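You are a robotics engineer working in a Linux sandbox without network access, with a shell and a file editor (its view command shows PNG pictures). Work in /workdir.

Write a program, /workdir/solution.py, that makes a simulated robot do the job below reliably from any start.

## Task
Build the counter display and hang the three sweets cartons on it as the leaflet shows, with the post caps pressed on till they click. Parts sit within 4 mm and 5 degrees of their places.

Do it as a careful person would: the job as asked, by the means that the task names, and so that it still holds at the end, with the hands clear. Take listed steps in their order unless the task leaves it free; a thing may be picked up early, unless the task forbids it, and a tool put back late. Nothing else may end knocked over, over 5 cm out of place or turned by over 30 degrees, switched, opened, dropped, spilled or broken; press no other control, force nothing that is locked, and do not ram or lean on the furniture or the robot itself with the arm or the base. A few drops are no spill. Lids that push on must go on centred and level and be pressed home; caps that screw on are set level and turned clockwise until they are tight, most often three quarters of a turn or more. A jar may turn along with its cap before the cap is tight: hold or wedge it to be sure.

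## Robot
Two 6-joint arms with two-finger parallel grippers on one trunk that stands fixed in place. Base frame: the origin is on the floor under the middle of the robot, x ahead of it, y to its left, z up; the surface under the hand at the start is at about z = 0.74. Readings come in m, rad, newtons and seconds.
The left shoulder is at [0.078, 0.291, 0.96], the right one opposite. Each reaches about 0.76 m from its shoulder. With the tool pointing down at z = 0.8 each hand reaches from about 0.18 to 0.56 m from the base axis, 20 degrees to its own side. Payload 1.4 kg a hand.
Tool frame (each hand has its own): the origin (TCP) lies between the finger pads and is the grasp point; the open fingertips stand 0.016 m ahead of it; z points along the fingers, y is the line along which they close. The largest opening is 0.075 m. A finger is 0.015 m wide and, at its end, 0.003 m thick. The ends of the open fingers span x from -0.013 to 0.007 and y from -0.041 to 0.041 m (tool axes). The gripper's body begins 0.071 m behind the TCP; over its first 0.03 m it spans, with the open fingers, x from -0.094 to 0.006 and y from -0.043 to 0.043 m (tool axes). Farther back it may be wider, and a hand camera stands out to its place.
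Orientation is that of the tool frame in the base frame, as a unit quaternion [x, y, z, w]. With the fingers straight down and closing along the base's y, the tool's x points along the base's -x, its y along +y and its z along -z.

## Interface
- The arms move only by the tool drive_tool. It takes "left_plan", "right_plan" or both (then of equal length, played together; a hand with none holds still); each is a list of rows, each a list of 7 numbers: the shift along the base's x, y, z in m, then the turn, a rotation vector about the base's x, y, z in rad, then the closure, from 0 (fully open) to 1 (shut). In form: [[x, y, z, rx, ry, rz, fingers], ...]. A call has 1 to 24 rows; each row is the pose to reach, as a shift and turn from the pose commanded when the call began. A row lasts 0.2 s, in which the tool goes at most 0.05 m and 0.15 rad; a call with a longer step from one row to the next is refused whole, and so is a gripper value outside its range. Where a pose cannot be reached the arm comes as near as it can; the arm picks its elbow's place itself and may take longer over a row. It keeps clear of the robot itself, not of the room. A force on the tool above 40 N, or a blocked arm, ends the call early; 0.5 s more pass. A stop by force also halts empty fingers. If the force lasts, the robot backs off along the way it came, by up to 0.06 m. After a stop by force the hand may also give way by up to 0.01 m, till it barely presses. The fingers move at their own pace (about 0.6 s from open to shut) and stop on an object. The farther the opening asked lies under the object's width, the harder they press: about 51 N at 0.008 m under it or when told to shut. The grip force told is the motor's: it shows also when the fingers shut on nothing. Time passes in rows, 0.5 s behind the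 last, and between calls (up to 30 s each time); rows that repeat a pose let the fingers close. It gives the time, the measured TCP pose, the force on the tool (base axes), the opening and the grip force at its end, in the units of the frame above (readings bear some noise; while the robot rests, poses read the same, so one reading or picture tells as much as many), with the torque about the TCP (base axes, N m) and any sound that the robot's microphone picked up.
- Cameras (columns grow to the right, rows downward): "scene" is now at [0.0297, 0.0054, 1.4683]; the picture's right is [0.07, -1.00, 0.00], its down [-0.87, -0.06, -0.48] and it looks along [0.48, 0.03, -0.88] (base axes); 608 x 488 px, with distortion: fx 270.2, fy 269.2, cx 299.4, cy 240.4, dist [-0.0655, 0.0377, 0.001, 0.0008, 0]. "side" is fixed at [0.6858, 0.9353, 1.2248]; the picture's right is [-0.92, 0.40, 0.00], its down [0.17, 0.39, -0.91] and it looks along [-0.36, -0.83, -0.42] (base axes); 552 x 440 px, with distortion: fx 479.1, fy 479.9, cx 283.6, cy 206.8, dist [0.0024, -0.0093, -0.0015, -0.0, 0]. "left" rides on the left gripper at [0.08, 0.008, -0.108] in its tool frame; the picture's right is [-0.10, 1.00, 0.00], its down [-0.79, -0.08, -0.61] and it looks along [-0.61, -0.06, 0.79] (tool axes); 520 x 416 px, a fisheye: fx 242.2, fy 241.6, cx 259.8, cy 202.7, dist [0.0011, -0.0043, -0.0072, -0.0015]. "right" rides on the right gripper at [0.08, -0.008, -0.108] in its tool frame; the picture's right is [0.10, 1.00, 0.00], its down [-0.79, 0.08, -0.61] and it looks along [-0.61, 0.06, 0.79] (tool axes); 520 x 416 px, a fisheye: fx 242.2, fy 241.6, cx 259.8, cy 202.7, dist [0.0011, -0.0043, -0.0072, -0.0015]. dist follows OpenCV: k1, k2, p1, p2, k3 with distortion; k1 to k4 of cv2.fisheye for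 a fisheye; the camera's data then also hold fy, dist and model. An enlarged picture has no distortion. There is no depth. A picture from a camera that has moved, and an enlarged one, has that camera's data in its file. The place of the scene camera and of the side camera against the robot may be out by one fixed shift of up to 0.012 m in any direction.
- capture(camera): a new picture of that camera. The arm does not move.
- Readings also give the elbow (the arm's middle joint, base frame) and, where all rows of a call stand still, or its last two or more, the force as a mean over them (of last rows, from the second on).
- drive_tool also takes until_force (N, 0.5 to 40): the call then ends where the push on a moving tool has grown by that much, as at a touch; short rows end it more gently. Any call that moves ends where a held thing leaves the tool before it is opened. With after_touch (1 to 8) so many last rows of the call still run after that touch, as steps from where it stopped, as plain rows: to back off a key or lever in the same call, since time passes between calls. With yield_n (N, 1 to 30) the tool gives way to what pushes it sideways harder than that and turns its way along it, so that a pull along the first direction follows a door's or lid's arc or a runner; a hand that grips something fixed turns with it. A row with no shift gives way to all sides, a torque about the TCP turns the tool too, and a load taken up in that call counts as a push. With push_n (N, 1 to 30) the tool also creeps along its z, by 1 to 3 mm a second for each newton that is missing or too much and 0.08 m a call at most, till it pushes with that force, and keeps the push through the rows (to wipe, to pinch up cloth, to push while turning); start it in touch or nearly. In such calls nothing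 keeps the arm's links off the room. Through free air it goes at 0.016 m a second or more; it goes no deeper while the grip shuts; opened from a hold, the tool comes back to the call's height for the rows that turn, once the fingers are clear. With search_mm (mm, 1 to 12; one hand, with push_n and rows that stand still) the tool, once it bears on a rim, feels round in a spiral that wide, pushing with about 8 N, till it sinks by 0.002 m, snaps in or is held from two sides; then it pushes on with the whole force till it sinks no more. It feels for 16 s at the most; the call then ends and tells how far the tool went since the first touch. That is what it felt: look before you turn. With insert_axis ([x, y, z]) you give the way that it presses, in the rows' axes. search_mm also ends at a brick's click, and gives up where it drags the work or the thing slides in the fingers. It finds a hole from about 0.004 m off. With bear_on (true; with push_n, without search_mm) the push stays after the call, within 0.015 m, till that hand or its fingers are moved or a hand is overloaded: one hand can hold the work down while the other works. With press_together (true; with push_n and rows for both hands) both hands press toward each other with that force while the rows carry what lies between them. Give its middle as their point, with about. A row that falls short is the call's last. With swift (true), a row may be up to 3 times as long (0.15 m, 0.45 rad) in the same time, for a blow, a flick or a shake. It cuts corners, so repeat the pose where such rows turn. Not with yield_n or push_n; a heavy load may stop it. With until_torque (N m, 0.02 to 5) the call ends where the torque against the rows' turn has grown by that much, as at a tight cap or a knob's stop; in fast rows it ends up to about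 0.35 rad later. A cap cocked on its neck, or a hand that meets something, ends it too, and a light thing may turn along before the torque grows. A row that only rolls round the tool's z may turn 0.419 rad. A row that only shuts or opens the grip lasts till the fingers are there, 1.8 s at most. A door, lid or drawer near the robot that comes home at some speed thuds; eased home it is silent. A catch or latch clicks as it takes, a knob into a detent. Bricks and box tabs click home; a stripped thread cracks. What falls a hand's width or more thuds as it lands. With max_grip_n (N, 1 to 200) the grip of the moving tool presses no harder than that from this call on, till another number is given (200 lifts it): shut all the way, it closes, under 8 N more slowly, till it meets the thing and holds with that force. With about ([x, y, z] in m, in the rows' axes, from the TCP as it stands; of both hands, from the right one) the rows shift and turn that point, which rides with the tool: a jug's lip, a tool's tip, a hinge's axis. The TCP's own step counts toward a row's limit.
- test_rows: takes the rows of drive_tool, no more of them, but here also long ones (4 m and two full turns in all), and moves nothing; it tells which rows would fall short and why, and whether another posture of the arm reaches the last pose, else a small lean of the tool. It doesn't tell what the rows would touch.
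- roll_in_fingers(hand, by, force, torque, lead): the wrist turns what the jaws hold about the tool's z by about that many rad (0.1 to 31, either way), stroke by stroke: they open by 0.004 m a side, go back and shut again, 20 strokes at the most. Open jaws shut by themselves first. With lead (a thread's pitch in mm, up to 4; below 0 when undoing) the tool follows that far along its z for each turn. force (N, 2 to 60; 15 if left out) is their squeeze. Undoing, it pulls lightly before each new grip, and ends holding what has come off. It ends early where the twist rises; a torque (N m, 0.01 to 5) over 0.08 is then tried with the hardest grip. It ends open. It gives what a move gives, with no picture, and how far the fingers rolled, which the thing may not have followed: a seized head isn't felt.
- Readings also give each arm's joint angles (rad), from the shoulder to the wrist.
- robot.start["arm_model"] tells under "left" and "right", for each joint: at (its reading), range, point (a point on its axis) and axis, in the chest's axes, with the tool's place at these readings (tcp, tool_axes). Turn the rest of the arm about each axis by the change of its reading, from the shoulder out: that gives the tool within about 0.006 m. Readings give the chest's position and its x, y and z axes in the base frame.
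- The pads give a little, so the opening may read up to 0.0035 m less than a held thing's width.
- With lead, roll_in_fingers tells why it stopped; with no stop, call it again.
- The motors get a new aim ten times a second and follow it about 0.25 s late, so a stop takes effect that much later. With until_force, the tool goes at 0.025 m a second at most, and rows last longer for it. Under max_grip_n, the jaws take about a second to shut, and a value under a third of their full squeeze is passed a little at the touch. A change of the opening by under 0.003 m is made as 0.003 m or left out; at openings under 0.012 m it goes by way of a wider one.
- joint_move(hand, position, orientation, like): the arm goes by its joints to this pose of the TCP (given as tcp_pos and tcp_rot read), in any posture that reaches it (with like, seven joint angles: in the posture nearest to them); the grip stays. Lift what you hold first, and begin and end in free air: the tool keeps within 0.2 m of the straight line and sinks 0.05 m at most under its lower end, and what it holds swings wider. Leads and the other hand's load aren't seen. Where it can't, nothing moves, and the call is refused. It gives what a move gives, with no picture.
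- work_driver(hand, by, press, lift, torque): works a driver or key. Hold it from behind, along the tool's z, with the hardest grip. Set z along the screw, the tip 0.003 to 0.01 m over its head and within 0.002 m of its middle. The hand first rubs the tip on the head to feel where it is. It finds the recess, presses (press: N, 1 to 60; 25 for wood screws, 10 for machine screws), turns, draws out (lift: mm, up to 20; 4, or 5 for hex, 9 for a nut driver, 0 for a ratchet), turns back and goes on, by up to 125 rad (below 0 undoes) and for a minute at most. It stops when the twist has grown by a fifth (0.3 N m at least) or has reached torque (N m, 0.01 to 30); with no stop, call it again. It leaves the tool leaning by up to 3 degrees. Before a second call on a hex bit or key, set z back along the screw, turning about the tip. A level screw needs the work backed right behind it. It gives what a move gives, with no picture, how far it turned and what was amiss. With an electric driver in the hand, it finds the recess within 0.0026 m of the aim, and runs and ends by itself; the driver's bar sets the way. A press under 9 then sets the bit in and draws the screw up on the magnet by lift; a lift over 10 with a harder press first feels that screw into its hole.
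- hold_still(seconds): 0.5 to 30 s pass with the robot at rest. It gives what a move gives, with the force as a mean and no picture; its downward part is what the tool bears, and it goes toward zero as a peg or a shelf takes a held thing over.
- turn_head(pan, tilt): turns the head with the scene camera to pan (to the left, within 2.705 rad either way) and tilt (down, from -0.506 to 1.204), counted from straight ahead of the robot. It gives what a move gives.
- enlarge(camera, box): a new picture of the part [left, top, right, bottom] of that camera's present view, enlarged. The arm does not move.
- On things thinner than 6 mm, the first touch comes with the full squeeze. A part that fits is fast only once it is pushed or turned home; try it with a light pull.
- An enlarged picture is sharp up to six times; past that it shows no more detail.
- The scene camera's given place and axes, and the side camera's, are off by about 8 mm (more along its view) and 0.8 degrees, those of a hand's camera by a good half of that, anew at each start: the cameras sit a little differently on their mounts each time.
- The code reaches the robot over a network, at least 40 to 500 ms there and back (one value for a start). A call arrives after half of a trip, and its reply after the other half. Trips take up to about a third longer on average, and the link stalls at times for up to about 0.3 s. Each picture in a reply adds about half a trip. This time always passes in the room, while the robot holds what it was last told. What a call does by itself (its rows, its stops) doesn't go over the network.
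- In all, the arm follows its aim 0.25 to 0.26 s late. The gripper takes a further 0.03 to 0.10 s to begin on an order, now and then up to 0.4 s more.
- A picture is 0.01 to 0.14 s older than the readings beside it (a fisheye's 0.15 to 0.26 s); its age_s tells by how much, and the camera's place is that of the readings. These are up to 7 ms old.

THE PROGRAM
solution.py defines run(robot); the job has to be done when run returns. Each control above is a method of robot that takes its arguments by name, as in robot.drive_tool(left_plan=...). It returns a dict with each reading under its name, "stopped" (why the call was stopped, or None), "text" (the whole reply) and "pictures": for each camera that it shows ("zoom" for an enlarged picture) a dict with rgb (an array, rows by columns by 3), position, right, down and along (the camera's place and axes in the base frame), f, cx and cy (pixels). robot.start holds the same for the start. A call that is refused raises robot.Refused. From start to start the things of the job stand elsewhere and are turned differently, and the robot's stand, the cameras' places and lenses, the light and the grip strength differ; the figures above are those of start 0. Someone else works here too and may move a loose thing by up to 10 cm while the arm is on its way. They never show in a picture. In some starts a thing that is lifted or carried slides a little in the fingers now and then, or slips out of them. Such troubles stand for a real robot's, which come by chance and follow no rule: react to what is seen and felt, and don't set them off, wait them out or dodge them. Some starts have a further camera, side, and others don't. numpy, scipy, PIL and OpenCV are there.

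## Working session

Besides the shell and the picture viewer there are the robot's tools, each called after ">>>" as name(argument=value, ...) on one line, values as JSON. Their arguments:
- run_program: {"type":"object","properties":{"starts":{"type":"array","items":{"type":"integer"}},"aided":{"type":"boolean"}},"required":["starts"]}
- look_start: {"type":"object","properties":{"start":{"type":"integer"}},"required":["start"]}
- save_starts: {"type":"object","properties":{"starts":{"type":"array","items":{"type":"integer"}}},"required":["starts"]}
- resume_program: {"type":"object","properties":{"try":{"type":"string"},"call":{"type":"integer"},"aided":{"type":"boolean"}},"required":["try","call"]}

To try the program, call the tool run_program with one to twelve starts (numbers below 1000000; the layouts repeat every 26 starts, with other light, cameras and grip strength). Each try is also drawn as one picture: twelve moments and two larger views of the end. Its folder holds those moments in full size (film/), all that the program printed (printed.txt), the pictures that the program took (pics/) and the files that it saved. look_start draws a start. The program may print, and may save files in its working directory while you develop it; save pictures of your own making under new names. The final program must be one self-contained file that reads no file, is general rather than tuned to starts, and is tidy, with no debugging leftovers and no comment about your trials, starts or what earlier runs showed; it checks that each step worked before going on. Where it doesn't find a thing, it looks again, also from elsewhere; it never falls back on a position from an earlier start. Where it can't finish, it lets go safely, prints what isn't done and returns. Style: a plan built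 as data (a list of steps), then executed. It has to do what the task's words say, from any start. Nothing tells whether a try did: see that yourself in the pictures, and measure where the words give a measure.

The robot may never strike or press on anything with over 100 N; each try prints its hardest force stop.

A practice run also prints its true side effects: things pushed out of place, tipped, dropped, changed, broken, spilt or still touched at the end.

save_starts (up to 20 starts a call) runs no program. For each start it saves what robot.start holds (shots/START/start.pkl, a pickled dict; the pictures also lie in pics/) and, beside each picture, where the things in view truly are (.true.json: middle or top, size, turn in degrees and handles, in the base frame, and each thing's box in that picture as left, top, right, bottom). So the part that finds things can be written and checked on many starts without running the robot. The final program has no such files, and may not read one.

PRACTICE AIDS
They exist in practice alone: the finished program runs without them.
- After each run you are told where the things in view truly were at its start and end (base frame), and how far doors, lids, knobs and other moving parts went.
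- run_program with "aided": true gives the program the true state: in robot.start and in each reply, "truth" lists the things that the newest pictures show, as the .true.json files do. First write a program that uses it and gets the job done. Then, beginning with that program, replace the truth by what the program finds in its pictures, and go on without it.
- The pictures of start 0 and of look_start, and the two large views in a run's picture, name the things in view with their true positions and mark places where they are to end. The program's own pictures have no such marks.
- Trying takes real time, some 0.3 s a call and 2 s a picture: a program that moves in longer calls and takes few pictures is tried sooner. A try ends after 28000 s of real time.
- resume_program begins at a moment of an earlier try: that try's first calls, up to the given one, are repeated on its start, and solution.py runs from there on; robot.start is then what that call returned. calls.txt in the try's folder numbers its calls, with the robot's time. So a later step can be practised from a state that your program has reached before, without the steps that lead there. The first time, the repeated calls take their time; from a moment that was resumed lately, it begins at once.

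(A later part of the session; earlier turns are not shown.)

```bash
cd /workdir && cat src/g_job.py | head -420
```

```text
from f_robot import *  # DEV


# ---------------------------------------------------------------- keeping track of the parts

# Left-hand tool poses in the base frame (mm, then lean, heading and roll in degrees); the right hand's are mirrored.
LOOKOUTS = [(300, 250, 1000, 0, 0, 0), (350, 200, 970, 20, -50, 20), (330, 120, 980, 10, 40, -50), (380, 280, 960, 5, -20, -70)]
FOUND = 0.15


def ball(middle, radius):
    return middle + radius * np.vstack([np.zeros(3), np.eye(3), -np.eye(3)])


def nearest_same(part, T, like):
    """Pose T, turned so that the part looks the same and comes nearest to the pose like."""
    return max((T @ same for same in SAME[part.kind]), key=lambda S: np.trace(S[:3, :3].T @ like[:3, :3]))


def doubt(part, frame, spread):
    """Covariance of a part's pose about its middle, from the spread of its shifts and turns in a frame of its own."""
    middle = inv(frame) @ pose(part.shape.centre)
    J = untwist(inv(middle) @ twist(1e-5 * np.eye(6)) @ middle).T / 1e-5 * spread
    return J @ J.T


def in_fingers(hand):
    return doubt(hand.part, hand.grasp.tool, sigmas(0.8, 0.6) if hand.shown else sigmas((4, 1, 4), (1.2, 5, 1.2)))


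def in_place(part):
    """How a part may sit in its fixture or in the display."""
    shift, angle = {"foot": (0.7, 0.15), "post": (0.7, 0.7), "hook": (1.5, 1.5), "cap": (1.5, 2), "carton": (4, 4)}.get(part.kind, (1.5, 1))
    return doubt(part, np.eye(4), sigmas(shift, angle))


class Eyes:
    """Finds the parts and measures where they are."""

    def __init__(self, rig):
        self.rig, self.world, self.hands = rig, rig.world, rig.hands
        self.earlier = {}       # for each loose part, the views of it since it last moved
        self.lettering = np.nan     # of the sign, as it stood in its rack

    def lookout(self, hand, k):
        x, y, z, lean, heading, roll = LOOKOUTS[k]
        side = hand.arm.side
        T = inv(self.world.kit) @ at(x, side * y, z, rot(Z, side * heading * DEG) @ rot(Y, -lean * DEG) @ rot(Z, side * roll * DEG) @ DOWN)
        q = hand.arm.solve(T)
        return self.look_from(hand, q) if hand.arm.gap(q[None], OPEN, self.world.planes(hand.index))[0] > 0.02 else []

    def look_from(self, hand, q, spots=()):
        self.hands[1 - hand.index].park()
        try:
            hand.travel(q, OPEN)
            return self.rig.look(hand, spots=spots)[1]
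        except Trouble:
            hand.withdraw()
            return []

    def survey(self):
        """Finds the head's place and the loose things, and learns each arm's errors."""
        tiles = self.rig.tiles()
        self.rig.fit_head(tiles, sigmas(3, 0.5))
        views, sign = self.rig.head_views(tiles), self.world.in_seat("rack sign")
        self.lettering = lettering(sign.pose, views, self.world.standing([sign]))
        self.locate_lost(views)
        for hand in self.hands:
            views += [view for k in range(len(LOOKOUTS)) for view in self.lookout(hand, k)]
            hand.park()
        for part in self.world.loose():
            self.recognise(part, views)
        self.locate_lost(views)

    def lost(self):
        return [p for p in self.world.parts if p.pose is None]

    def ways_to_sit(self, part, seat):
        """The poses in which a lost part may be in a seat. A carton that hung there may have turned, or slid along the peg."""
        T = self.world.as_built(seat).pose
        hung = part.kind == "carton" and part.last is not None and norm(part.last[:3, 3] - apply(T, part.shape.centre)) < 0.03
        return [T @ at(x) @ turn(Z, a) for x in (0, 9, 18) for a in (0, 17, -17, 34, -34)] if hung else [T]

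    def locate_lost(self, views, enough=FOUND):
        """Looks for each lost part in the seats of its kind, and lying anywhere. Gives the poses that are too doubtful."""
        hunches = {}
        for part in self.lost():
            bodies = self.world.standing()
            seats = self.world.free_seats(part)
            options = [(*confirm(part, T, views, bodies), seat) for seat in seats for T in self.ways_to_sit(part, seat)]
            options = [option for option in options if option[0] > (0.25 if part.shape.radius > 0.1 else FOUND)]
            if not any(score > 2 * FOUND for score, _, _ in options):
                options.append((*search(part, views, bodies), None))
            score, T, seat = max(options, key=lambda option: option[0])
            if score > enough:
                part.lay(T, seat)
                self.earlier[part] = best_views(views, part.middle, lambda view: 1)
                self.tell_way_round(part, views)
            elif score > FOUND:
                hunches[part] = T
                TRACE.say("hunch", round(score, 2), (1000 * apply(T, part.shape.centre)).round())  # DEV
            TRACE.found(self, part)  # DEV
        return hunches

    def recognise(self, part, views):
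        """Finds a loose part anew near where it was; if it is not there, it counts as lost."""
        bodies, earlier = self.world.standing([part]), self.earlier.pop(part, [])
        score, T = identify(part, part.middle, views, bodies)
        if score < 2 * FOUND and (by_edges := confirm(part, part.pose, views, bodies))[0] > 2 * FOUND:
            score, T = by_edges
        if score > FOUND and earlier and norm(apply(T, part.shape.centre) - part.middle) < 7 * MM:
            both, S = identify(part, part.middle, views + earlier, bodies)
            T, earlier = (S, earlier) if both > 0.75 * score else (T, [])
        else:
            earlier = []
        if score > FOUND:
            kept = T[:3, 2] @ part.pose[:3, 2]
            T = T @ TURNED_OVER[part.kind] if part.belief * kept < -0.3 else T
            part.lay(nearest_same(part, T, part.pose))
            part.belief *= kept**2
            self.earlier[part] = best_views(views + earlier, part.middle, lambda view: 1)
            self.tell_way_round(part, views)
        else:
            part.missed += (part.middle,)
            part.lose()
        TRACE.found(self, part, score, views)  # DEV

    def tell_way_round(self, part, views):
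        """Turns a part's pose over if a cap's mouth or the sign's lettering shows that it is so. Tells whether it did."""
        if part.kind not in TURNED_OVER or part.seat and part.seat.mates:
            return False
        bodies, over = self.world.standing([part]), part.pose @ TURNED_OVER[part.kind]
        pro, contra = (hollowness(T, views, bodies) if part.kind == "cap" else 2 * likeness(self.lettering, lettering(T, views, bodies))
                       for T in (part.pose, over))
        belief = part.belief + pro - contra
        part.belief = min(abs(belief), 1.3)
        TRACE.say("way round", "%.2f %.2f %.2f" % (pro, contra, belief), "FLIP" * int(belief < 0))  # DEV
        if belief < 0:
            part.pose = over
        return belief < 0

    def gone(self, part, view):
        """Whether a view shows bare ground where a loose part should be."""
        if not colour_tells(part, part.middle):
            return False
        projection, vote = view.patch(part, part.middle, self.world.standing([part]))
        return vote[outlines(part.shape, projection @ part.pose[None], vote.shape)[0] > 0].mean() < -0.4

    def glance(self):
        """Looks whether the loose things are still where they were, and finds those that are not."""
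        view, = self.rig.head_views([self.rig.capture("scene")])
        moved = [part for part in self.world.loose() if self.gone(part, view)]
        for part in moved:
            TRACE.say("gone", part.name)  # DEV
            part.lose()
        if moved:
            self.find_lost()

    def find_lost(self):
        """Searches from the head, then from the free hands. A doubtful find is taken only when no better one turns up."""
        for hand in self.hands:
            hand.park()
        views = self.rig.head_views(self.rig.tiles())
        for part in self.world.loose():
            if any(self.gone(part, view) for view in views):
                self.recognise(part, views)
        for _ in range(0 if any(hand.part for hand in self.hands) else 5):
            hunches = self.locate_lost(views, 2 * FOUND)
            if self.lost():
                views += self.look_for(part := self.world.rng.choice(self.lost()), hunches.get(part), views)
        self.locate_lost(views)
        for hand in self.hands:
            hand.park()

    def look_for(self, part, hunch, views):
        """Looks from a hand at where a lost part is likeliest: at a hunch, or near its last place and not yet well seen."""
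        points, bodies = np.mgrid[-250:230:24, -540:540:24, 16:17].reshape(3, -1).T * MM, self.world.standing([part])
        odds = 0.03 + (0 * points[:, 0] if part.last is None else np.exp(-(norm(points[:, :2] - part.last[:2, 3], axis=1) / 0.14) ** 2))
        spot = None if hunch is None else apply(hunch, part.shape.centre)
        if hunch is not None:
            odds += np.exp(-(norm((points - spot)[:, :2], axis=1) / 0.05) ** 2) * 0.03 / part.shape.radius * odds.sum() / 10
        for view in views:
            odds *= 1 - 0.75 * view.clear(points, bodies) * ramp(view.grain(points), 0.3 * part.shape.radius, 0.08 * part.shape.radius)
        odds *= (planes_of(bodies) @ np.insert(points, 3, 1, axis=1).T).max(1).min(0) > 0
        (q, merit), hand = max(((self.world.vantage(hand.index, hand.calibration.mount, points, odds), hand) for hand in self.hands),
                               key=lambda option: option[0][1])
        TRACE.say("look for", part.name, hand.name, round(merit / odds.sum(), 2), (1000 * points[odds.argmax()]).round(), (1000 * hand.arm.frames(q)[-1][:3, 3]).round())  # DEV
        return self.look_from(hand, q, [ball(points[odds.argmax()], max(0.08, part.shape.radius))])

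    def measure(self, hand, part, point):
        """Looks closely at a part that the hand is about to take at point, or has just left."""
        if part.seat.name == "table":
            self.recognise(part, self.rig.look(hand, spots=[ball(part.middle, min(part.shape.radius * 1.4, 0.1))], unsure=[part])[1])
        elif all(self.rig.look(hand, {part: wide * in_place(part)}, [ball(point, 0.04)])[0][part] < SURE for wide in (1, 16)):
            part.lose()
        if part.pose is None:
            raise Trouble(f"the {part.name} is not where it was")

    def check_hold(self, hand, seat=None):
        """Measures how the part sits in the fingers, and where the parts stand that make the seat."""
        part, mates = hand.part, self.world.mates(seat) if seat else []
        mine = apply(part.pose, part.shape.points)
        spots = [mine[::7]] if part.kind == "post" or not mates else []
        for mate in mates:
            theirs = apply(mate.pose, mate.shape.points)
            apart = norm(mine[:, None] - theirs, axis=2)
            close = apart < apart.min() + 0.022
            spots.append(np.vstack([mine[close.any(1)], theirs[close.any(0)]]))
        for wide, enough in ((1, SURE if hand.shown else 0.42), (1 if hand.shown else 10, 0.36), (1, SURE), (1, SURE)):
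            doubts = {part: wide * in_fingers(hand), **{mate: in_place(mate) for mate in mates}}
            before = [mate.pose for mate in mates]
            quality, views = self.rig.look(hand, doubts, spots)
            for mate, T in zip(mates, before):
                mate.pose = mate.pose if self.world.sits_well(mate) else T
            poor = quality[part] < enough
            slid = (part.kind in TELLING_SIDE or poor and wide > 1) and self.seek_in_hand(hand, views, far=poor or not hand.shown)
            if not (poor or slid):
                if part.kind == "post":
                    slide = slot_shift(part.pose, views, self.world.standing([part]))
                    slide[2, 3] and TRACE.say("slots", slide[2, 3])  # DEV
                    part.pose, hand.grasp = part.pose @ slide, replace(hand.grasp, tool=inv(slide) @ hand.grasp.tool)
                break
            hand.shown = False
        hand.baffled = hand.baffled + 1 if poor else 0
        if poor:
            raise Trouble(f"the {part.name} is not to be made out in the {hand.name} hand")
        return views

    def seek_in_hand(self, hand, views, far):
        """Tries whether the part fits clearly better slid, swung or tipped in the fingers, or turned flat to the pads."""
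        part, grasp, tool = hand.part, hand.grasp.tool, hand.tool
        closing = grasp[:3, 1]
        flat = Rotation.align_vectors([np.sign(closing) * (np.abs(closing) == np.abs(closing).max())], [closing])[0].as_matrix()
        holds = [grasp, pose(grasp[:3, 3], flat @ grasp[:3, :3])][:1 + (hand.grasp.skew > 4 * DEG)]
        if hand.reading("width") < hand.grasp.width - 4 * MM:
            holds += tipped(part.shape, grasp, hand.reading("width") + MM)
        shifts = [(0, 0), (10, 0), (-10, 0), (0, 10), *np.outer((-20, -30, -40), tool[2, [0, 2]])]
        moves = [at(x, 0, z + 8) @ turn(Y, a) @ at(z=-8) for a in (0, -15, 15, -30, 30, -50, 50, -75, 75)[:9 if far else 3]
                 for x, z in shifts[:7 if far and abs(a) < 20 else 1]]
        bodies = self.world.standing([part])

        def between_pads(start, spread):
            T, match = fit_part(part, start, views, bodies, spread)
            return T, match * (gap(PADS, tool[None], planes_of([(part.shape, T)]))[0] < MM) * ramp(tint(part, T, views, bodies), 0, 0.4)

        present = between_pads(part.pose, sigmas(0.4, 0.4))[1]
        T, match = max((between_pads(tool @ move @ inv(hold), sigmas(4, 5)) for hold in holds for move in moves), key=lambda fit: fit[1])
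        better = match > max(0.4, present + 0.07) and not same_pose(part, T, part.pose, 1.5 * MM, 3 * DEG)
        TRACE.say("seek in hand" if better else "holds", "%.2f %.2f" % (present, match), (step_between(part.pose, T) / sigmas(1, 1)).round())  # DEV
        if better:
            part.pose, hand.grasp = T, replace(hand.grasp, tool=inv(T) @ tool)
        return better

    def present(self, hand):
        """Shows a held hook or cap to the head, as the hand's own camera sees it from one side only. Tells whether it moved."""
        part = hand.part
        if hand.shown or part.kind not in TELLING_SIDE:
            return False
        self.hands[1 - hand.index].park()
        hand.travel(self.world.showing(part, hand.grasp, hand.joints, self.rig.head[:3, 3]))
        TRACE.say("present", part.name)  # DEV
        if self.tell_way_round(part, self.check_hold(hand)):
            hand.grasp = replace(hand.grasp, tool=TURNED_OVER[part.kind] @ hand.grasp.tool)
            self.check_hold(hand)
        hand.shown = True
        return True

    def astride(self, hand, seat):
        """Whether the held hook's lip is behind the board. If it cannot be seen, it is taken to be."""
        hand.shown = False
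        with contextlib.suppress(Trouble):
            self.check_hold(hand, seat)
        x, _, z = apply(inv(self.world.as_built(seat).pose) @ hand.part.pose, np.array([5.2, 0, -17]) * MM)
        TRACE.say("astride", (1000 * np.array([x, z])).round(1))  # DEV
        return x > 0 and z < -4 * MM


# ---------------------------------------------------------------- handling the parts

# Shifts (mm) with which one try after another aims at a seat.
NUDGES = [(0, 0), (0, 0), (0, 1), (0, -1), (1, 0), (-1, 0), (1.4, 1.4), (-1.4, -1.4)]
HEADROOM = {"post": 40, "plain": 20, "notched": 20, "sign": 20}


class Handler:
    """Picks parts up, passes them from hand to hand and puts them into seats."""

    def __init__(self, rig, eyes):
        self.rig, self.eyes, self.world, self.hands = rig, eyes, rig.world, rig.hands

    def holder(self, part):
        return next((hand for hand in self.hands if hand.part is part), None)

    @contextlib.contextmanager
    def trying(self, place, grasp):
        """Notes a grasp at a place if it ends in trouble, so that the next try differs."""
        try:
            yield
        except Trouble:
            self.world.failures.append((grasp.hand, place @ grasp.tool))
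            raise

    def close_in(self, hand, part, grasp, back):
        """From the stand-off to the grasp; shuts the fingers."""
        T = part.pose @ grasp.tool
        hand.aim = hand.read
        self.eyes.earlier.pop(part, None)
        stopped = hand.slide(T @ pose(0.8 * back), T, until_force=12)
        if not stopped and hand.off(T) < 8 * MM:
            hand.settle(T, 1.3 * MM)
            if np.ptp(part.shape.corners @ part.pose[2, :3]) < 8 * MM:
                hand.press(T, 2)
        if hand.off(T) < 5 * MM and hand.take(part, grasp):
            return
        hand.slide(T @ pose(back))
        raise Trouble(f"the {hand.name} hand did not get hold of the {part.name}")

    def pick(self, hand, part, grasp):
        """Takes a part out of its seat, unless a close look shows that it lies otherwise than the grasp needs."""
        self.hands[1 - hand.index].park()
        back = self.world.reach(part, replace(part.seat, pose=part.pose), grasp[None])[1][0]
        expected = part.pose
        hand.travel_to(part.pose @ grasp.tool @ pose(back), opening(grasp.width))
        self.eyes.measure(hand, part, apply(part.pose, grasp.tool[:3, 3]))
        seat = replace(part.seat, pose=part.pose)
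        if same_pose(part, expected, part.pose, 2 * MM, 2.5 * DEG) or (
                same_pose(part, expected, part.pose, 8 * MM, 12 * DEG) and np.isfinite(self.world.reach(part, seat, grasp[None])[0][0])):
            self.close_in(hand, part, grasp, back)
            *way, last = [T @ grasp.tool for T in seat.poses()[1:]]
            hand.slide(*way, self.with_headroom(hand, last))
            self.secure(hand)

    def secure(self, hand):
        """Measures how a part is held, and gets it clear of its seat even if it has slid down in the fingers."""
        for _ in range(0 if self.eyes.present(hand) else 3):
            self.eyes.check_hold(hand)
            if not hand.lift_clear():
                break

    def with_headroom(self, hand, T):
        """Tool pose T, raised as far as the arm can go toward the height by which the part may slide down in the fingers."""
        poses = pose(np.linspace(0, HEADROOM.get(hand.part.kind, 0), 5)[:, None] * MM * Z) @ T
        q = hand.arm.solve(poses)
        clear = hand.arm.gap(q, hand.grasp.width, self.world.planes(hand.index, [hand.part]), hand.load)
        easy = (hand.arm.slack(q) > 2 * LEAST_SLACK) & (clear > min(clear[0] - MM, 0.01))
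        return poses[np.append(easy[1:], False).argmin()]

    def hand_over(self, giver, leg):
        part, taker = giver.part, self.hands[1 - giver.index]
        taker.park()
        giver.travel_to(leg.seat.pose @ giver.grasp.tool)
        self.eyes.check_hold(giver)
        back = self.world.meeting(part, leg.seat.pose, leg.taker, leg.grasp)[1]
        away = self.world.meeting(part, leg.seat.pose, leg.grasp, leg.taker)[1]
        taker.travel_to(part.pose @ leg.taker.tool @ pose(back), opening(leg.taker.width))
        spots = [ball(apply(part.pose, leg.taker.tool[:3, 3]), 0.05)]
        if self.rig.look(taker, {part: doubt(part, pose(part.shape.centre), sigmas(3, 2.5))}, spots)[0][part] < SURE:
            raise Trouble(f"the {taker.name} hand does not see the {part.name}")
        self.close_in(taker, part, leg.taker, back)
        giver.let_go()
        giver.slide(giver.tool @ pose(away))
        giver.park()
        self.secure(taker)

    def line_up(self, hand, seat, nudge):
        """Brings the held part to the start of its way into a seat. Gives the tool's poses along that way."""
        for _ in range(4):
            if self.eyes.present(hand):
                hand.travel_to(self.world.as_built(seat).poses()[-1] @ hand.grasp.tool)
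            if seat.name != "table":
                self.eyes.check_hold(hand, seat)
            way = [at(*nudge) @ T @ hand.grasp.tool for T in self.world.as_built(seat).poses()[::-1]]
            if hand.arm.slack(hand.arm.solve(np.array(way))).min() < -0.015:
                raise Trouble(f"the {hand.part.name} has turned too far in the fingers")
            corners = apply(inv(hand.grasp.tool), hand.part.shape.corners)
            heights = corners @ way[0][2, :3]
            near = hand.off(way[0], corners) < 7 * MM
            hand.settle(way[0], (1.2 if seat.mouth else 3) * MM, corners[heights < heights.min() + 0.02])
            if near and (hand.shown or hand.part.kind not in TELLING_SIDE):
                break
        return way

    @staticmethod
    def rub(hand, T, radius, lift):
        """Moves the part round in a circle, lift mm higher than tool pose T has it, and ends at T."""
        middle = pose(apply(T @ inv(hand.grasp.tool), hand.part.shape.centre))
        hand.slide(*[middle @ at(radius * np.cos(a), radius * np.sin(a), lift) @ turn(Z, 0.4 * radius * np.cos(3 * a)) @ inv(middle) @ T
                     for a in np.arange(9) * np.pi / 4], T)

    def pass_rim(self, hand, seat, way):
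        """Lowers the part a little past the seat's rim. While it catches there, it is rubbed round in wider circles."""
        depth = min(12, seat.mouth + 1)
        T = at(z=seat.mouth - depth - seat.way[0][2]) @ way[-2]
        hand.slide(*way[1:-1], T, step=0.008)
        for radius in (2.5, 4.5, None):
            sunk = depth - hand.above(T) / MM
            TRACE.say("probe", round(sunk, 1))  # DEV
            if sunk > min(6, seat.mouth / 2.5):
                return True
            if radius:
                self.rub(hand, T, radius, max(depth - 6, 0))
        return False

    def enter(self, hand, seat, way):
        """Takes the part along the way into the seat. Tells whether it went in."""
        if seat.mouth:
            if not self.pass_rim(hand, seat, way):
                return False
        elif len(way) > 2:
            if hand.slide(*way[1:-1], until_force=6) or hand.off(way[-2]) > 6 * MM:
                return False
            hand.settle(way[-2], 1.3 * MM)
        if seat.way == HOOK_WAY:
            self.find_notch(hand, way[-1])
            return self.eyes.astride(hand, seat)
        end = self.stop_short(hand, way[-1]) if seat.name.startswith("grooves") else way[-1]
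        stopped = hand.slide(end, until_force=10)
        for force in (2, 5):
            if not stopped and hand.above(end) > 2.5 * MM:
                hand.press(end, force)
```

```bash
cd /workdir && cat src/g_job.py | tail -n +421
```

```text
        TRACE.say("entered", round(hand.above(end) / MM, 1), "short", round((end - way[-1])[2, 3] / MM))  # DEV
        return hand.above(end) < (15 if seat.name == "table" else 25 if hand.part.kind == "post" else 5) * MM

    def stop_short(self, hand, T):
        """Tool pose T, raised if the hand, as it now holds the panel, would come down on a post."""
        poses = pose(np.arange(0, 13, 2)[:, None] * MM * Z) @ T
        clear = hand.arm.gap(hand.arm.solve(poses), opening(hand.grasp.width), self.world.planes(hand.index, [hand.part]))
        return poses[np.minimum(clear, MM).argmax()]

    @staticmethod
    def find_notch(hand, T):
        """Lowers a hook whose lip is behind the board. While it lands on a tooth, it is lifted and tried to the side."""
        hand.slide(T, step=0.005)
        for aside in (0, 1.3, -1.3, 2.4, -2.4):
            TRACE.say("entered", round(hand.above(T) / MM, 1), (1000 * step_between(T, hand.tool)).round(1))  # DEV
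            if hand.above(T) < 4 * MM:
                break
            hand.slide(at(0, aside, 11) @ T)
            hand.settle(at(0, aside, 11) @ T, 0.8 * MM, inv(hand.grasp.tool)[None, :3, 3])
            hand.slide(at(y=aside) @ T, step=0.005)

    def press_home(self, part):
        """Presses a cap down on its middle with the shut fingertips, harder and harder, till it clicks."""
        presses = fingertip_presses((0, 0, part.shape.corners[:, 2].max() / MM))
        cost, backs = self.world.reach(part, replace(part.seat, pose=part.pose, way=up(5)), presses)
        best = (cost + presses.cost).argmin()
        if not np.isfinite(cost[best]):
            raise Trouble(f"there is no way to press the {part.name}")
        hand, press, clicks = self.hands[presses.hand[best]], presses[best], self.rig.clicks
        TRACE.say("press", hand.name, press.tool[:3, 2].round(2), press.tool[:3, 0].round(2), cost[best].round(2))  # DEV
        with self.trying(part.pose, press):
            self.hands[1 - hand.index].park()
            hand.travel_to(part.pose @ press.tool @ pose(backs[best]), 0)
            self.eyes.measure(hand, part, part.middle)
            T = self.world.as_built(part.seat).pose @ press.tool
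            hand.slide(at(z=10) @ T)
            hand.settle(at(z=10) @ T, MM)
            hand.slide(T, step=0.005)
            for force in (7, 13, 17, 21, 25, 30):
                hand.press(T, force)
                TRACE.say("cap", force, (1000 * step_between(T, hand.tool)).round(1), hand.reading("force"))  # DEV
                if self.rig.clicks > clicks or norm((hand.tool - T)[:2, 3]) > 7 * MM:
                    break
            hand.press(T, 0)
            hand.slide(at(z=10) @ T, T @ pose(backs[best]))
            part.clicked = self.rig.clicks > clicks
            self.eyes.measure(hand, part, part.middle)
            if not part.clicked:
                raise Trouble(f"the {part.name} did not click")

    def put(self, hand, leg):
        """Brings the held part into a seat, lets go, backs off and looks at it."""
        part, seat, clicks = hand.part, leg.seat, self.rig.clicks
        back = self.world.reach(part, seat, leg.grasp[None])[1][0]
        self.hands[1 - hand.index].park()
        hand.travel_to(self.with_headroom(hand, self.world.as_built(seat).poses()[-1] @ hand.grasp.tool))
        for nudge in NUDGES:
            way = self.line_up(hand, seat, nudge)
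            if self.enter(hand, seat, way):
                break
            hand.slide(*way[-2::-1])
            hand.shown = False
        else:
            raise Trouble(f"the {part.name} does not go into place")
        hand.let_go(barely=seat.way == PEG_WAY)
        seat, part.clicked = SEATS.get(seat.name, seat), self.rig.clicks > clicks
        part.lay(nearest_same(part, self.world.as_built(seat).pose, seat.pose), seat)
        point = hand.tool[:3, 3]
        hand.slide(hand.tool @ pose(back), step=0.008)
        self.eyes.measure(hand, part, point)

    def route(self, part, goal, without=()):
        hand = self.holder(part)
        return self.world.route(part, hand.grasp[None] if hand else self.world.pickups(part, without), goal, without)

    def bring(self, part, goal, leg=None):
        """Takes a part to the goal seat, by way of other seats or the other hand where one grasp will not do."""
        for _ in range(12):
            if hand := self.holder(part):
                self.eyes.present(hand)
            if not leg or hand and not (hand.index == leg.grasp.hand
                                        and same_pose(part, inv(hand.grasp.tool), inv(leg.grasp.tool), 2 * MM, 3 * DEG)):
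                planned, leg = leg, self.route(part, goal)
                if planned and planned.final and leg and not leg.final:
                    self.world.failures.append((planned.grasp.hand, planned.seat.pose @ planned.grasp.tool))
            TRACE.leg(self, part, leg)  # DEV
            if leg is None:
                raise Trouble(f"no way to bring the {part.name} there")
            if not hand:
                with self.trying(part.pose, leg.grasp):
                    self.pick(self.hands[leg.grasp.hand], part, leg.grasp)
                leg = leg if self.holder(part) else None
            elif leg.taker is not None:
                with self.trying(leg.seat.pose, leg.taker):
                    self.hand_over(hand, leg)
            else:
                with self.trying(leg.seat.pose, leg.grasp):
                    self.put(hand, leg)
                if leg.final:
                    return
                leg = None
        raise Trouble(f"the {part.name} does not get any nearer")

    def get_rid(self, hand):
        """Puts down whatever the hand holds, wherever it can. A part that is not to be made out is set on the mat by feel."""
        if not hand.part:
            return
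        bolder, blind = replace(hand.grasp, leeway=4 * hand.grasp.leeway), hand.baffled > 1
        leg = self.world.riddance(hand.part, hand.grasp, blind) or self.world.riddance(hand.part, bolder, blind)
        if leg is None:
            raise Trouble(f"there is nowhere to put the {hand.part.name} down")
        with self.trying(leg.seat.pose, leg.grasp):
            if blind:
                self.hands[1 - hand.index].park()
                hand.travel_to(self.with_headroom(hand, leg.seat.poses()[-1] @ hand.grasp.tool))
                hand.unload()
            else:
                self.put(hand, leg)


# ---------------------------------------------------------------- the job

@dataclass(frozen=True)
class Step:
    words: str
    kind: str
    goal: str
    colour: str = None
    action: str = "place"

    def takes(self, part):
        return part.kind == self.kind and self.colour in (None, part.colour)


PLAN = [
    Step("the left post into the foot", "post", "socket 0"),
    Step("the right post into the foot", "post", "socket 1"),
    Step("the plain pegboard into the grooves", "plain", "grooves plain"),
    Step("the notched pegboard into the grooves", "notched", "grooves notched"),
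    Step("the left hook into its notch", "hook", "notch 0"),
    Step("the middle hook into its notch", "hook", "notch 1"),
    Step("the right hook into its notch", "hook", "notch 2"),
    Step("the sign into the grooves", "sign", "grooves sign"),
    Step("the left cap onto its post", "cap", "top 0"),
    Step("the left cap pressed till it clicks", "cap", "top 0", action="press"),
    Step("the right cap onto its post", "cap", "top 1"),
    Step("the right cap pressed till it clicks", "cap", "top 1", action="press"),
    Step("the red carton onto the left hook", "carton", "peg 0", "red"),
    Step("the yellow carton onto the middle hook", "carton", "peg 1", "yellow"),
    Step("the pink carton onto the right hook", "carton", "peg 2", "pink"),
]
MOST_SETBACKS = 8


class Job:
    def __init__(self, robot, plan):
        self.plan, self.finished, self.given_up, self.checks = plan, set(), set(), collections.Counter()
        self.rig = Rig(robot)
        self.world, self.hands = self.rig.world, self.rig.hands
        self.eyes = Eyes(self.rig)
        self.handler = Handler(self.rig, self.eyes)
        self.world.parts += [Part(f"{step.colour} carton", "carton", None, None, step.colour) for step in plan if step.colour]
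        self.world.parts += [Part("cap", "cap", None, None, "black") for step in plan if step.action == "press"]

    def is_done(self, step):
        part = self.world.in_seat(step.goal)
        return part and (part.clicked if step.action == "press" else step in self.finished)

    def undone(self):
        return [step for step in self.plan if not self.is_done(step)]

    def goal_of(self, part):
        steps = [step for step in self.plan if step.takes(part)]
        return SEATS[min(steps, key=lambda step: norm(SEATS[step.goal].pose[:3, 3] - part.middle)).goal]

    def put_aside(self, part, helps=lambda: True):
        """Moves a loose part to a better place, one at which helps() holds."""
        T, seat = part.pose, part.seat
        for leg in self.world.asides(part, self.goal_of(part)):
            part.lay(leg.seat.pose)
            good = helps()
            part.lay(T, seat)
            if good:
                self.handler.bring(part, leg.seat, leg)
                return True
        return False

    def clear_behind(self):
        """Moves the loose things that the display would shut in, each when it is easiest to get at."""
        for part in self.world.loose():
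            if part.kind in SET_DOWN and part.middle[0] > -0.06 and (later := self.world.built().hardship(part)) > 2.8:
                now, soon = self.world.hardship(part), self.world.built(["post"]).hardship(part)
                TRACE.say("behind", part.name, "%.1f %.1f %.1f" % (now, soon, later))  # DEV
                if now < later - 0.7 and (now < soon + 0.3 or all(self.world.in_seat(f"socket {i}") for i in (0, 1))):
                    self.put_aside(part)

    def clear_way(self, part, goal):
        """Moves a loose thing that stands in the way of a part."""
        others = [p for p in self.world.loose() if p is not part and p.kind in SET_DOWN]
        others.sort(key=lambda p: min(norm(p.middle - part.middle), norm(p.middle - goal.pose[:3, 3])))
        for count in (1, 2, 3):
            for group in itertools.combinations(others[:5 - count // 2], count):
                if self.handler.route(part, goal, group):
                    for blocker in group:
                        TRACE.say("blocker", blocker.name)  # DEV
                        if self.put_aside(blocker, lambda: self.handler.route(part, goal, [p for p in group if p is not blocker])):
                            return
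        if part in self.world.loose():
            self.eyes.recognise(part, self.eyes.look_for(part, part.pose, []))
        raise Trouble(f"there is no way to get at the {part.name}")

    def candidates(self, step):
        """The parts that could be used for a step, the handiest first."""
        used = [self.world.in_seat(other.goal) for other in self.finished if other is not step]
        spare = [p for p in self.world.parts if step.takes(p) and p not in used]
        if all(p.pose is None for p in spare):
            self.eyes.find_lost()
        spare = [p for p in spare if p.pose is not None]
        if not spare:
            raise Trouble(f"no {step.kind} is to be found")
        return sorted(spare, key=lambda p: (p is not self.world.in_seat(step.goal), self.handler.holder(p) is None, -p.middle[1]))

    def place(self, step):
        """Works on bringing a part to its seat. The step is finished only once the part has been seen to sit well."""
        goal, part = SEATS[step.goal], self.world.in_seat(step.goal)
        self.finished.discard(step)
        if part and step.takes(part):
            self.checks[step] += 1
            TRACE.say("sits", part.name, (step_between(self.world.as_built(part.seat).pose @ pose(part.shape.centre), nearest_same(part, part.pose, part.seat.pose) @ pose(part.shape.centre)) / sigmas(1, 1)).round(1))  # DEV
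            if self.world.sits_well(part, roughly=part.kind == "cap") or self.checks[step] > 3:
                return self.finished.add(step)
        for hand in self.hands:
            if hand.part and (hand.baffled > 1 or not step.takes(hand.part)):
                self.handler.get_rid(hand)
        self.eyes.glance()
        if step.kind in ("post", "plain") and not any(hand.part for hand in self.hands):
            self.clear_behind()
        parts = self.candidates(step)
        if self.world.in_seat(step.goal) is not part:
            return
        for part in parts:
            if leg := self.handler.route(part, goal):
                return self.handler.bring(part, goal, leg)
            if hand := self.handler.holder(part):
                return self.handler.get_rid(hand)
        self.clear_way(parts[0], goal)

    def press(self, step):
        """Presses a cap home. If it will not click, it is set on anew where it sits askew, and in the end left as it is."""
        part = self.world.in_seat(step.goal)
        self.checks[step] += 1
        if self.checks[step] % 3 == 0 and not self.world.sits_well(part):
            self.handler.bring(part, SEATS[step.goal])
        elif self.checks[step] > 5:
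            self.given_up.add(step)
        else:
            self.handler.press_home(part)

    def inspect(self):
        """Looks the finished display over from the head. The parts that rest on all the others tell for them."""
        for hand in self.hands:
            hand.park()
        views = self.rig.head_views([self.rig.enlarge("scene", self.rig.head_picture, apply(inv(self.rig.head), ball(at(z=140)[:3, 3], 0.15)))])
        for part in [p for p in self.world.parts if p.kind in ("sign", "cap", "carton")]:
            score = confirm(part, part.pose, views, self.world.standing([part]))[0]
            TRACE.found(self, part)  # DEV
            if score < FOUND:
                part.lose()
                raise Trouble(f"the {part.name} is no longer in its place")

    def recover(self):
        """Gets the free hands clear, looks at the kit and at what is held, and finds what has been lost."""
        for hand in self.hands:
            hand.withdraw()
        self.rig.follow_kit()
        for hand in self.hands:
            hand.shown = False
            if hand.part and not hand.baffled:
                with contextlib.suppress(Trouble):
                    self.handler.secure(hand)
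        if self.eyes.lost():
            self.eyes.find_lost()

    def execute(self):
        """Does the first step that is still to do, again and again, and gives up after too many setbacks on one."""
        setbacks = collections.Counter()
        chores = [self.eyes.survey]
        while max(setbacks.values(), default=0) < MOST_SETBACKS:
            step = next((step for step in self.undone() if step not in self.given_up), None)
            try:
                if chores:
                    chores.pop()()
                elif step:
                    setbacks[step] or TRACE.save(self, str(self.plan.index(step)))  # DEV
                    setbacks[step] += 0.5
                    getattr(self, step.action)(step)
                else:
                    return self.inspect()
            except Exception as trouble:
                print(f"Setback: {trouble}.")
                TRACE.say("TROUBLE", trouble, "" if isinstance(trouble, Trouble) else "BUG " + __import__("traceback").format_exc())  # DEV
                setbacks[step] += 0.5
                self.world.seed += 1
                chores.append(self.recover)

    def leave(self):
        """Puts down what is held and takes the hands away."""
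        for hand in self.hands:
            for action in [self.handler.get_rid] * 3 + [Hand.unload] + [Hand.withdraw] * 2:
                with contextlib.suppress(Trouble):
                    action(hand)


def run(robot):
    try:
        job = Job(robot, PLAN)
    except Trouble as trouble:
        return print(f"Nothing is done: {trouble}.")
    job.execute()
    job.leave()
    for step in job.undone():
        print(f"Not done: {step.words}.")
```

```bash
cd /workdir && grep -n "def dropped" -A22 src/b_shapes.py; cat dev/t27.py | head -60; cat dev/t35.py | head -40; cat dev/st.py | head -50
```

```text
import os
from capflip import *
import e_finding
def scene(run,lo,hi,looks):
    V=[]
    for k in looks:
        d=load('/workdir/runs/%s/looks/%03d.pkl'%(run,k));w,v=setup(d);V+=v[:1]
    job=state(run,0);arms=[b for a in w.arms for b in a.bodies(PARKED,OPEN)]
    H=[View(p,job.rig.head,arms,d['mat']['scene']) for c,p in pics(run,lo,hi).values() if c=='zoom']
    return d,w,H,V
def show(part,V,T=None):
    ims=[np.vstack([cv2.resize(v.pic.rgb[...,::-1],(300,240)),cv2.resize(np.dstack([v.mask(part.colour)*255]*3).astype(np.uint8),(300,240))]) for v in V]
    ims+=[0*ims[0]]*(-len(ims)%4);cv2.imwrite('/tmp/a.png',np.vstack([np.hstack(ims[i:i+4]) for i in range(0,len(ims),4)]))
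if __name__=='__main__':
    d,w,H,V=scene('024_start224',186,197,[58,60]);part=[p for p in w.parts if p.pose is None][0];print(len(H))
    show(part,H+V);bodies=w.standing()
    for v in H+V: print([(round(s,2),(p*1e3).round().tolist()) for s,p in v.colour_spots(part,bodies)])
    print([(apply(inv(d['K']),t['centre']),t) for t in d['truth'] if t['name']=='grooved post'])
    for views in (H,H+V):
        t=time.time();s,T=search(part,views,bodies);print(s,T is not None and (apply(T,part.shape.centre)*1e3).round(),time.time()-t)
        for x in sorted(e_finding.DEBUG,key=lambda d:-d[0]*d[1])[:6]: print(np.round(x[:3],2),np.round(x[3],2),(apply(x[4],part.shape.centre)*1e3).round(),x[4][2,:3].round(2))
        e_finding.DEBUG.clear()
from t27 import *
def views_of(run,k):
    d=load('/workdir/runs/%s/looks/%03d.pkl'%(run,k));return d,*setup(d)
job=state('028_start302',3);w=job.world;part=[p for p in w.parts if p.kind=='notched'][0];part.lose();part.last=np.array([.042,.063,.33])
bodies=w.standing()
if __name__=='__main__':
    d,_,V=views_of('029_start302',2)
    T0=at(48,30,9.8)@turn(Z,-6)
    T,m=fit_part(part,T0,V,bodies,sigmas(3,3));print(m,(apply(T,part.shape.centre)*1e3).round(1),T[:3,:3].round(2))
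    mid=apply(T,part.shape.centre)
    for v in V: print([(round(float(s),2),(p*1e3).round().tolist()) for s,p in v.colour_spots(part,bodies)])
    P=[v.patch(part,np.array([.042,.063,.01]),bodies) for v in V];print([ColourMap(part.shape,mid,[p]).vote(T) for p in P])
    ims=[np.vstack([cv2.resize(v.pic.rgb[...,::-1],(400,320)),cv2.resize(np.dstack([v.mask(part.colour)*255]*3).astype(np.uint8),(400,320)),
        cv2.resize(np.dstack([(p[1]+1)*127]*2+[outlines(part.shape,p[0]@T[None],p[1].shape)[0]*255]).astype(np.uint8),(400,400),interpolation=0)]) for v,p in zip(V,P)]
    cv2.imwrite('/tmp/a.png',np.hstack(ims))
    e_finding.DEBUG.clear();s,S=identify(part,np.array([.042,.063,.01]),V,bodies);print(s)
    for x in sorted(e_finding.DEBUG,key=lambda d:-d[0]*d[1])[:3]: print('  ',np.round(x[:3],2),np.round(x[3],2),(apply(x[4],part.shape.centre)*1e3).round(),x[4][2,:3].round(2))
import sys,pickle,time;sys.path[:0]=['/workdir/src','/workdir/dev']
from g_job import *
np.set_printoptions(precision=3,suppress=True,linewidth=160)
def state(run,k):
    job=pickle.load(open('/workdir/runs/%s/state_%s.pkl'%(run,k),'rb'))[0]
    if not hasattr(job.world,'failures'): job.world.failures=[]
    job.world.seed=getattr(job.world,'seed',0)
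    return job
import glob,json
def replies(run):
    with open('/workdir/runs/%s/replies.pkl'%run,'rb') as f:
        while True:
            try: yield pickle.load(f)
            except EOFError: return
def pics(run,lo,hi):
    """{call: (camera, Picture)}"""
    want={n:p for n,c,a,r,p in replies(run) if p and lo<=n<=hi};out={}
    files=[(f,json.load(open(f))) for f in sorted(glob.glob('/workdir/runs/%s/pics/*.json'%run)) if 'true' not in f]
    for n,p in want.items():
        (cam,d),=p.items()
        m=[f for f,j in files if f.endswith(cam+'.json') and abs(j['f']-d['f'])<.2 and abs(j['cx']-d['cx'])<.2 and np.allclose(j['position'],d['position'],atol=2e-4) and abs(j['age_s']-d['age_s'])<.002]
        if m: out[n]=cam,Picture(dict(d,rgb=cv2.imread(m[0][:-4]+'png')[...,::-1].copy()))
    return out
```

```bash
cd /workdir && grep -v "miss\|MEM" runs/032_start323/trace.txt | cut -c1-170 | sed -n 1,400p | grep -n -i "plain" | head -50; ls runs/032_start323/looks | tail -5; cat dev/t22.py | head -50
```

```text
52:[95 146/283] leg plain pegboard 6.9 left at [0.0, 61.0, 64.0] z [0.0, -0.0, -1.0] w6 -> air [-92.0, 81.0, 221.0]
53:[100 156/296] look029 l m0.56/476 cam[0.7 -0.3 -0.3 0.1 -0.2 -0.1] | plain q0.63 d[-0.1 -0.4 -0.1 -0.4 -0.1 0.0] ERR[-0.1, -0.4, -0.1] yaw0 tilt 0/0
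56:[106 164/312] look030 l m0.60/626 cam[-0.6 0.1 0.6 0.0 0.1 -0.1] | plain q0.59 d[-1.0 0.1 0.2 0.3 -0.2 -0.2] ERR[-0.1, -0.4, 0.4] yaw-0 tilt 0/0
57:[106 164/312] leg plain pegboard 6.9 left at [0.0, 61.0, 64.0] z [0.0, -0.0, -1.0] w6 -> air [-92.0, 81.0, 221.0]
58:[111 173/328] look031 l m0.61/568 cam[0.5 -0.1 1.3 0.2 0.2 0.1] | plain q0.50 d[-0.1 -0.1 -5.7 3.7 0.3 0.1] ERR[0.8, -0.5, -0.7] yaw0 tilt 50/50
59:[116 183/348] look032 r m0.63/316 cam[-0.4 0.4 0.3 0.3 -0.0 -0.0] | plain q0.59 d[-0.0 0.1 -0.2 0.2 0.1 -0.3] ERR[0.9, -0.7, -0.7] yaw0 tilt 50/50
62:[124 197/371] look033 r m0.62/409 cam[-0.8 1.2 -0.2 -0.0 -0.1 -0.2] | plain q0.55 d[0.0 2.2 0.6 -0.1 -0.2 -0.5] ERR[0.4, -0.2, -0.0] yaw-0 tilt 50/50
63:[124 197/372] leg plain pegboard 0.6 right at [2.0, -4.0, 35.0] z [-0.94, 0.25, -0.23] w69 -> grooves plain [25.0, 0.0, 45.0]
64:[128 202/382] look034 r m0.54/320 cam[0.2 1.5 -0.1 -0.2 -0.2 -0.0] | plain q0.51 d[-1.1 2.4 0.9 -1.0 0.7 1.5] ERR[2.5, -2.6, 1.2] yaw1 tilt 1/5 | post q0.64 d[-0.5 -0.2 -
65:[134 208/393] look035 r m0.61/320 cam[0.3 1.1 0.1 -0.0 -0.1 -0.0] | plain q0.72 d[1.5 -1.6 -0.8 0.9 4.7 -1.2] ERR[1.4, -0.7, -0.7] yaw0 tilt 5/5 | post q0.62 d[-0.2 -0.1 
66:[138 211/402] look036 r m0.61/316 cam[0.7 1.3 0.4 -0.2 -0.0 -0.1] | plain q0.68 d[-0.3 -0.1 -0.3 0.2 0.3 -0.3] ERR[2.0, -0.1, -1.0] yaw-0 tilt 1/0 | post q0.57 d[0.0 -0.3
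70:[146 227/438] look037 r m0.61/318 cam[0.2 0.2 0.3 0.1 -0.1 -0.0] | plain q0.67 d[1.3 -0.4 0.9 0.7 1.4 -0.7] ERR[0.7, -0.0, -0.3] yaw0 tilt 2/2 | post q0.56 d[0.1 -0.2 0.0
74:[154 238/461] look038 r m0.45/277 cam[1.6 -0.0 2.0 -0.3 0.2 0.2] | plain q0.16 d[-4.3 0.9 -3.4 -1.0 0.2 3.0] ERR[16.2, -3.5, -6.2] yaw3 tilt 4/31 | post q0.49 d[-1.4 0.7 
75:[156 238/466] look039 r m0.25/266 cam[0.1 1.3 -0.3 -0.3 -0.0 0.1] | plain q0.11 d[7.6 -10.4 2.5 0.7 -0.2 -5.2] ERR[16.3, -3.4, -6.3] yaw5 tilt 2/43 | post q0.27 d[0.7 -0.
77:[158 238/474] look040 r m0.56/271 cam[0.7 0.8 0.5 -0.1 -0.1 -0.0] | plain q0.08 d[0.3 -0.0 0.1 0.2 -0.0 -1.2] ERR[16.8, -2.9, -5.5] yaw5 tilt 1/44 | post q0.61 d[1.2 -1.0
78:[160 238/478] look041 r m0.55/273 cam[0.5 0.7 0.6 -0.1 -0.1 -0.0] | plain q0.06 d[0.7 0.0 0.5 0.2 -0.0 -0.1] ERR[16.8, -2.9, -5.5] yaw5 tilt 1/44 | post q0.61 d[0.0 -0.2 
79:[160 238/478] TROUBLE the plain pegboard is not to be made out in the right hand 
81:[162 238/483] leg plain pegboard 8.3 right at [0.0, -4.0, 34.0] z [-0.91, 0.23, -0.35] w69 -> air [-96.0, 178.0, 153.0]
84:[167 252/497] look042 r m0.47/419 cam[-0.1 1.1 0.2 0.2 0.2 -0.1] | plain q0.07 d[0.1 -0.7 0.3 0.9 -0.6 -4.1] ERR[-3.3, 15.7, -4.5] yaw6 tilt 34/55
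85:[170 252/504] look043 r m0.46/458 cam[0.1 0.7 -0.1 0.1 0.1 -0.1] | plain q0.07 d[-23.5 -2.9 -10.0 -3.7 3.3 8.0] ERR[-3.5, 15.5, -4.3] yaw6 tilt 34/55
87:[173 252/516] look044 r m0.47/416 cam[0.1 0.4 -0.1 0.0 0.1 -0.0] | plain q0.05 d[2.9 -0.7 0.7 0.7 1.0 -2.5] ERR[-3.6, 15.3, -3.5] yaw6 tilt 34/55
88:[176 252/522] look045 r m0.47/414 cam[0.1 0.3 -0.1 0.0 0.1 -0.0] | plain q0.06 d[-0.5 0.4 -0.5 1.2 -0.3 -4.1] ERR[-3.6, 16.2, -3.5] yaw6 tilt 34/56
89:[176 252/522] TROUBLE the plain pegboard is not to be made out in the right hand 
93:[192 284/571] found plain pegboard [-146.0, -1.0, 3.0] ERR[1.4, -0.0, -0.5] yaw-1 tilt 96/90 v0.86 m0.70(t96) v0.86 m0.70(t83) v0.82 m0.54(t89)
94:[192 284/574] TROUBLE there is no way to get at the plain pegboard 
96:[194 284/585] TROUBLE there is no way to get at the plain pegboard 
98:[196 284/593] TROUBLE there is no way to get at the plain pegboard 
100:[198 284/602] TROUBLE there is no way to get at the plain pegboard 
102:[200 284/610] TROUBLE there is no way to get at the plain pegboard 
104:[202 284/618] TROUBLE there is no way to get at the plain pegboard 
044.jpg
044.pkl
045.jpg
045.pkl
046.jpg
from capflip import *
import e_finding
out=[]
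for f in sorted(glob.glob('/workdir/runs/02[024]*/looks/*.pkl')+glob.glob('/workdir/runs/019*/looks/*.pkl')):
    d=pickle.load(open(f,'rb'))
    if d['kinds'] or len(d['pics'])<2 or d['K'] is None: continue
    d=load(f);w,V=setup(d)
    for p in w.loose():
        if p.kind!='cap' or not V[1].pic.shows(apply(inv(V[1].camera),p.middle[None]),100)[0] or V[1].pic.focal[0]<700: continue
        ts=[apply(inv(d['K']),t['centre']) for t in d['truth'] if t['name']=='post cap']
        if not ts: continue
        row=[]
        for g in (0,1):
            for v in V:
                v.__dict__.pop('gloom',None)
                if not g: v.gloom=np.zeros(v.colours[0].shape,bool)
            s,T=identify(p,p.middle,V,w.standing([p]))
            row.append((s,min(norm(apply(T,p.shape.centre)-t) for t in ts)*1e3 if T is not None else 99))
        out.append((f[14:-4],row))
print(len(out),'mean',np.mean([r for _,r in out],0).round(2))
for f,r in out:
    if abs(r[0][0]-r[1][0])>.04 or r[1][1]>2 or r[1][0]<.3: print(f,np.round(r,2).tolist())
```

```bash
cd /workdir && grep -n "def dropped" -A22 src/*.py | cut -c1-170; grep -n "def ramp" -A4 src/*.py; ls dev | tr '\n' ' '
```

```text
src/c_planning.py:248:def dropped(shape, xy, R):
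src/c_planning.py-249-    """Poses with the shape's middle over xy, lowered until it touches the table, the mat or what is fixed on it."""
src/c_planning.py-250-    T = pose(np.c_[xy, np.zeros(len(xy))], R) @ pose(-shape.centre)
src/c_planning.py-251-    P = apply(T, np.vstack([shape.corners, shape.points[::3]]))
src/c_planning.py-252-    floor = np.full(P.shape[:2], TABLE_Z * MM)
src/c_planning.py-253-    for hull in MAT.hulls + STANDS.hulls + FOOT.hulls:
src/c_planning.py-254-        low, high = hull.min(0), hull.max(0)
src/c_planning.py-255-        if (xy.min(0) - shape.radius < high[:2]).all() and (xy.max(0) + shape.radius > low[:2]).all():
src/c_planning.py-256-            floor = np.maximum(floor, np.where(((P[..., :2] > low[:2]) & (P[..., :2] < high[:2])).all(-1), high[2], -1))
src/c_planning.py-257-    T[:, 2, 3] += (floor - P[..., 2]).max(1)
src/c_planning.py-258-    return T
src/c_planning.py-259-
src/c_planning.py-260-
src/c_planning.py-261-def half_turn(axis, z=0):
src/c_planning.py-262-    return at(z=z) @ turn(axis, 180) @ at(z=-z)
src/c_planning.py-263-
src/c_planning.py-264-
src/c_planning.py-265-SAME = {kind: [np.eye(4), half_turn(Z)] for kind in SHAPES}
src/c_planning.py-266-SAME["hook"] = [np.eye(4)]
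src/c_planning.py-267-SAME["post"] += [half_turn(X, 125), half_turn(Y, 125)]
src/c_planning.py-268-TURNED_OVER = {"cap": half_turn(X, 7.6), "sign": half_turn(X, 25)}
src/c_planning.py-269-TELLING_SIDE = {"hook": Y, "cap": Z}
src/c_planning.py-270-SET_DOWN = {"cap": [at(), at(z=12.5) @ turn(Y, 90) @ at(z=-7.5), at(z=14.5) @ turn(X, 90) @ at(z=-7.5)],
src/a_geometry.py:33:def ramp(value, none, full):
src/a_geometry.py-34-    return np.clip((value - none) / (full - none), 0, 1)
src/a_geometry.py-35-
src/a_geometry.py-36-
src/a_geometry.py-37-def rot(axis, angle):
006_start3.pkl 006_start9.pkl __pycache__ b10.py b3.py b4.py b5.py b6.py b7.py b8.py b9.py bench0.py bench1.py bench2.py bench3.py built_021.py cal.py cams3.pkl capdata.py capflip.py capset.py capstat.py crop.py draw.py drops.txt ed.py ex.py f0.py f1.py f2.py f3.py f4.py firstfit.py h1.py h2.py hookset.py j0.py j1.py j2.py j3.py j4.py k0.py k1.py k2.py k3.py kin.py lk.py m.py main_dev.py main_drop.py main_resume.py mdl.py mem.py p0.py p1.py p2.py p3.py postslide.py raw.py rb.py resume.txt show.py src_1030 src_1210 src_1420 src_1640 src_1830 src_2030 st.py sum.sh t0.py t1.py t10.py t11.py t12.py t13.py t14.py t15.py t16.py t17.py t2.py t20.py t21.py t22.py t23.py t24.py t25.py t26.py t27.py t28.py t29.py t3.py t30.py t31.py t32.py t33.py t34.py t35.py t36.py t37.py t4.py t40.py t41.py t42.py t5.py t6.py t7.py t8.py t9.py tr.sh tracing.py v0.py vis.py 
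```

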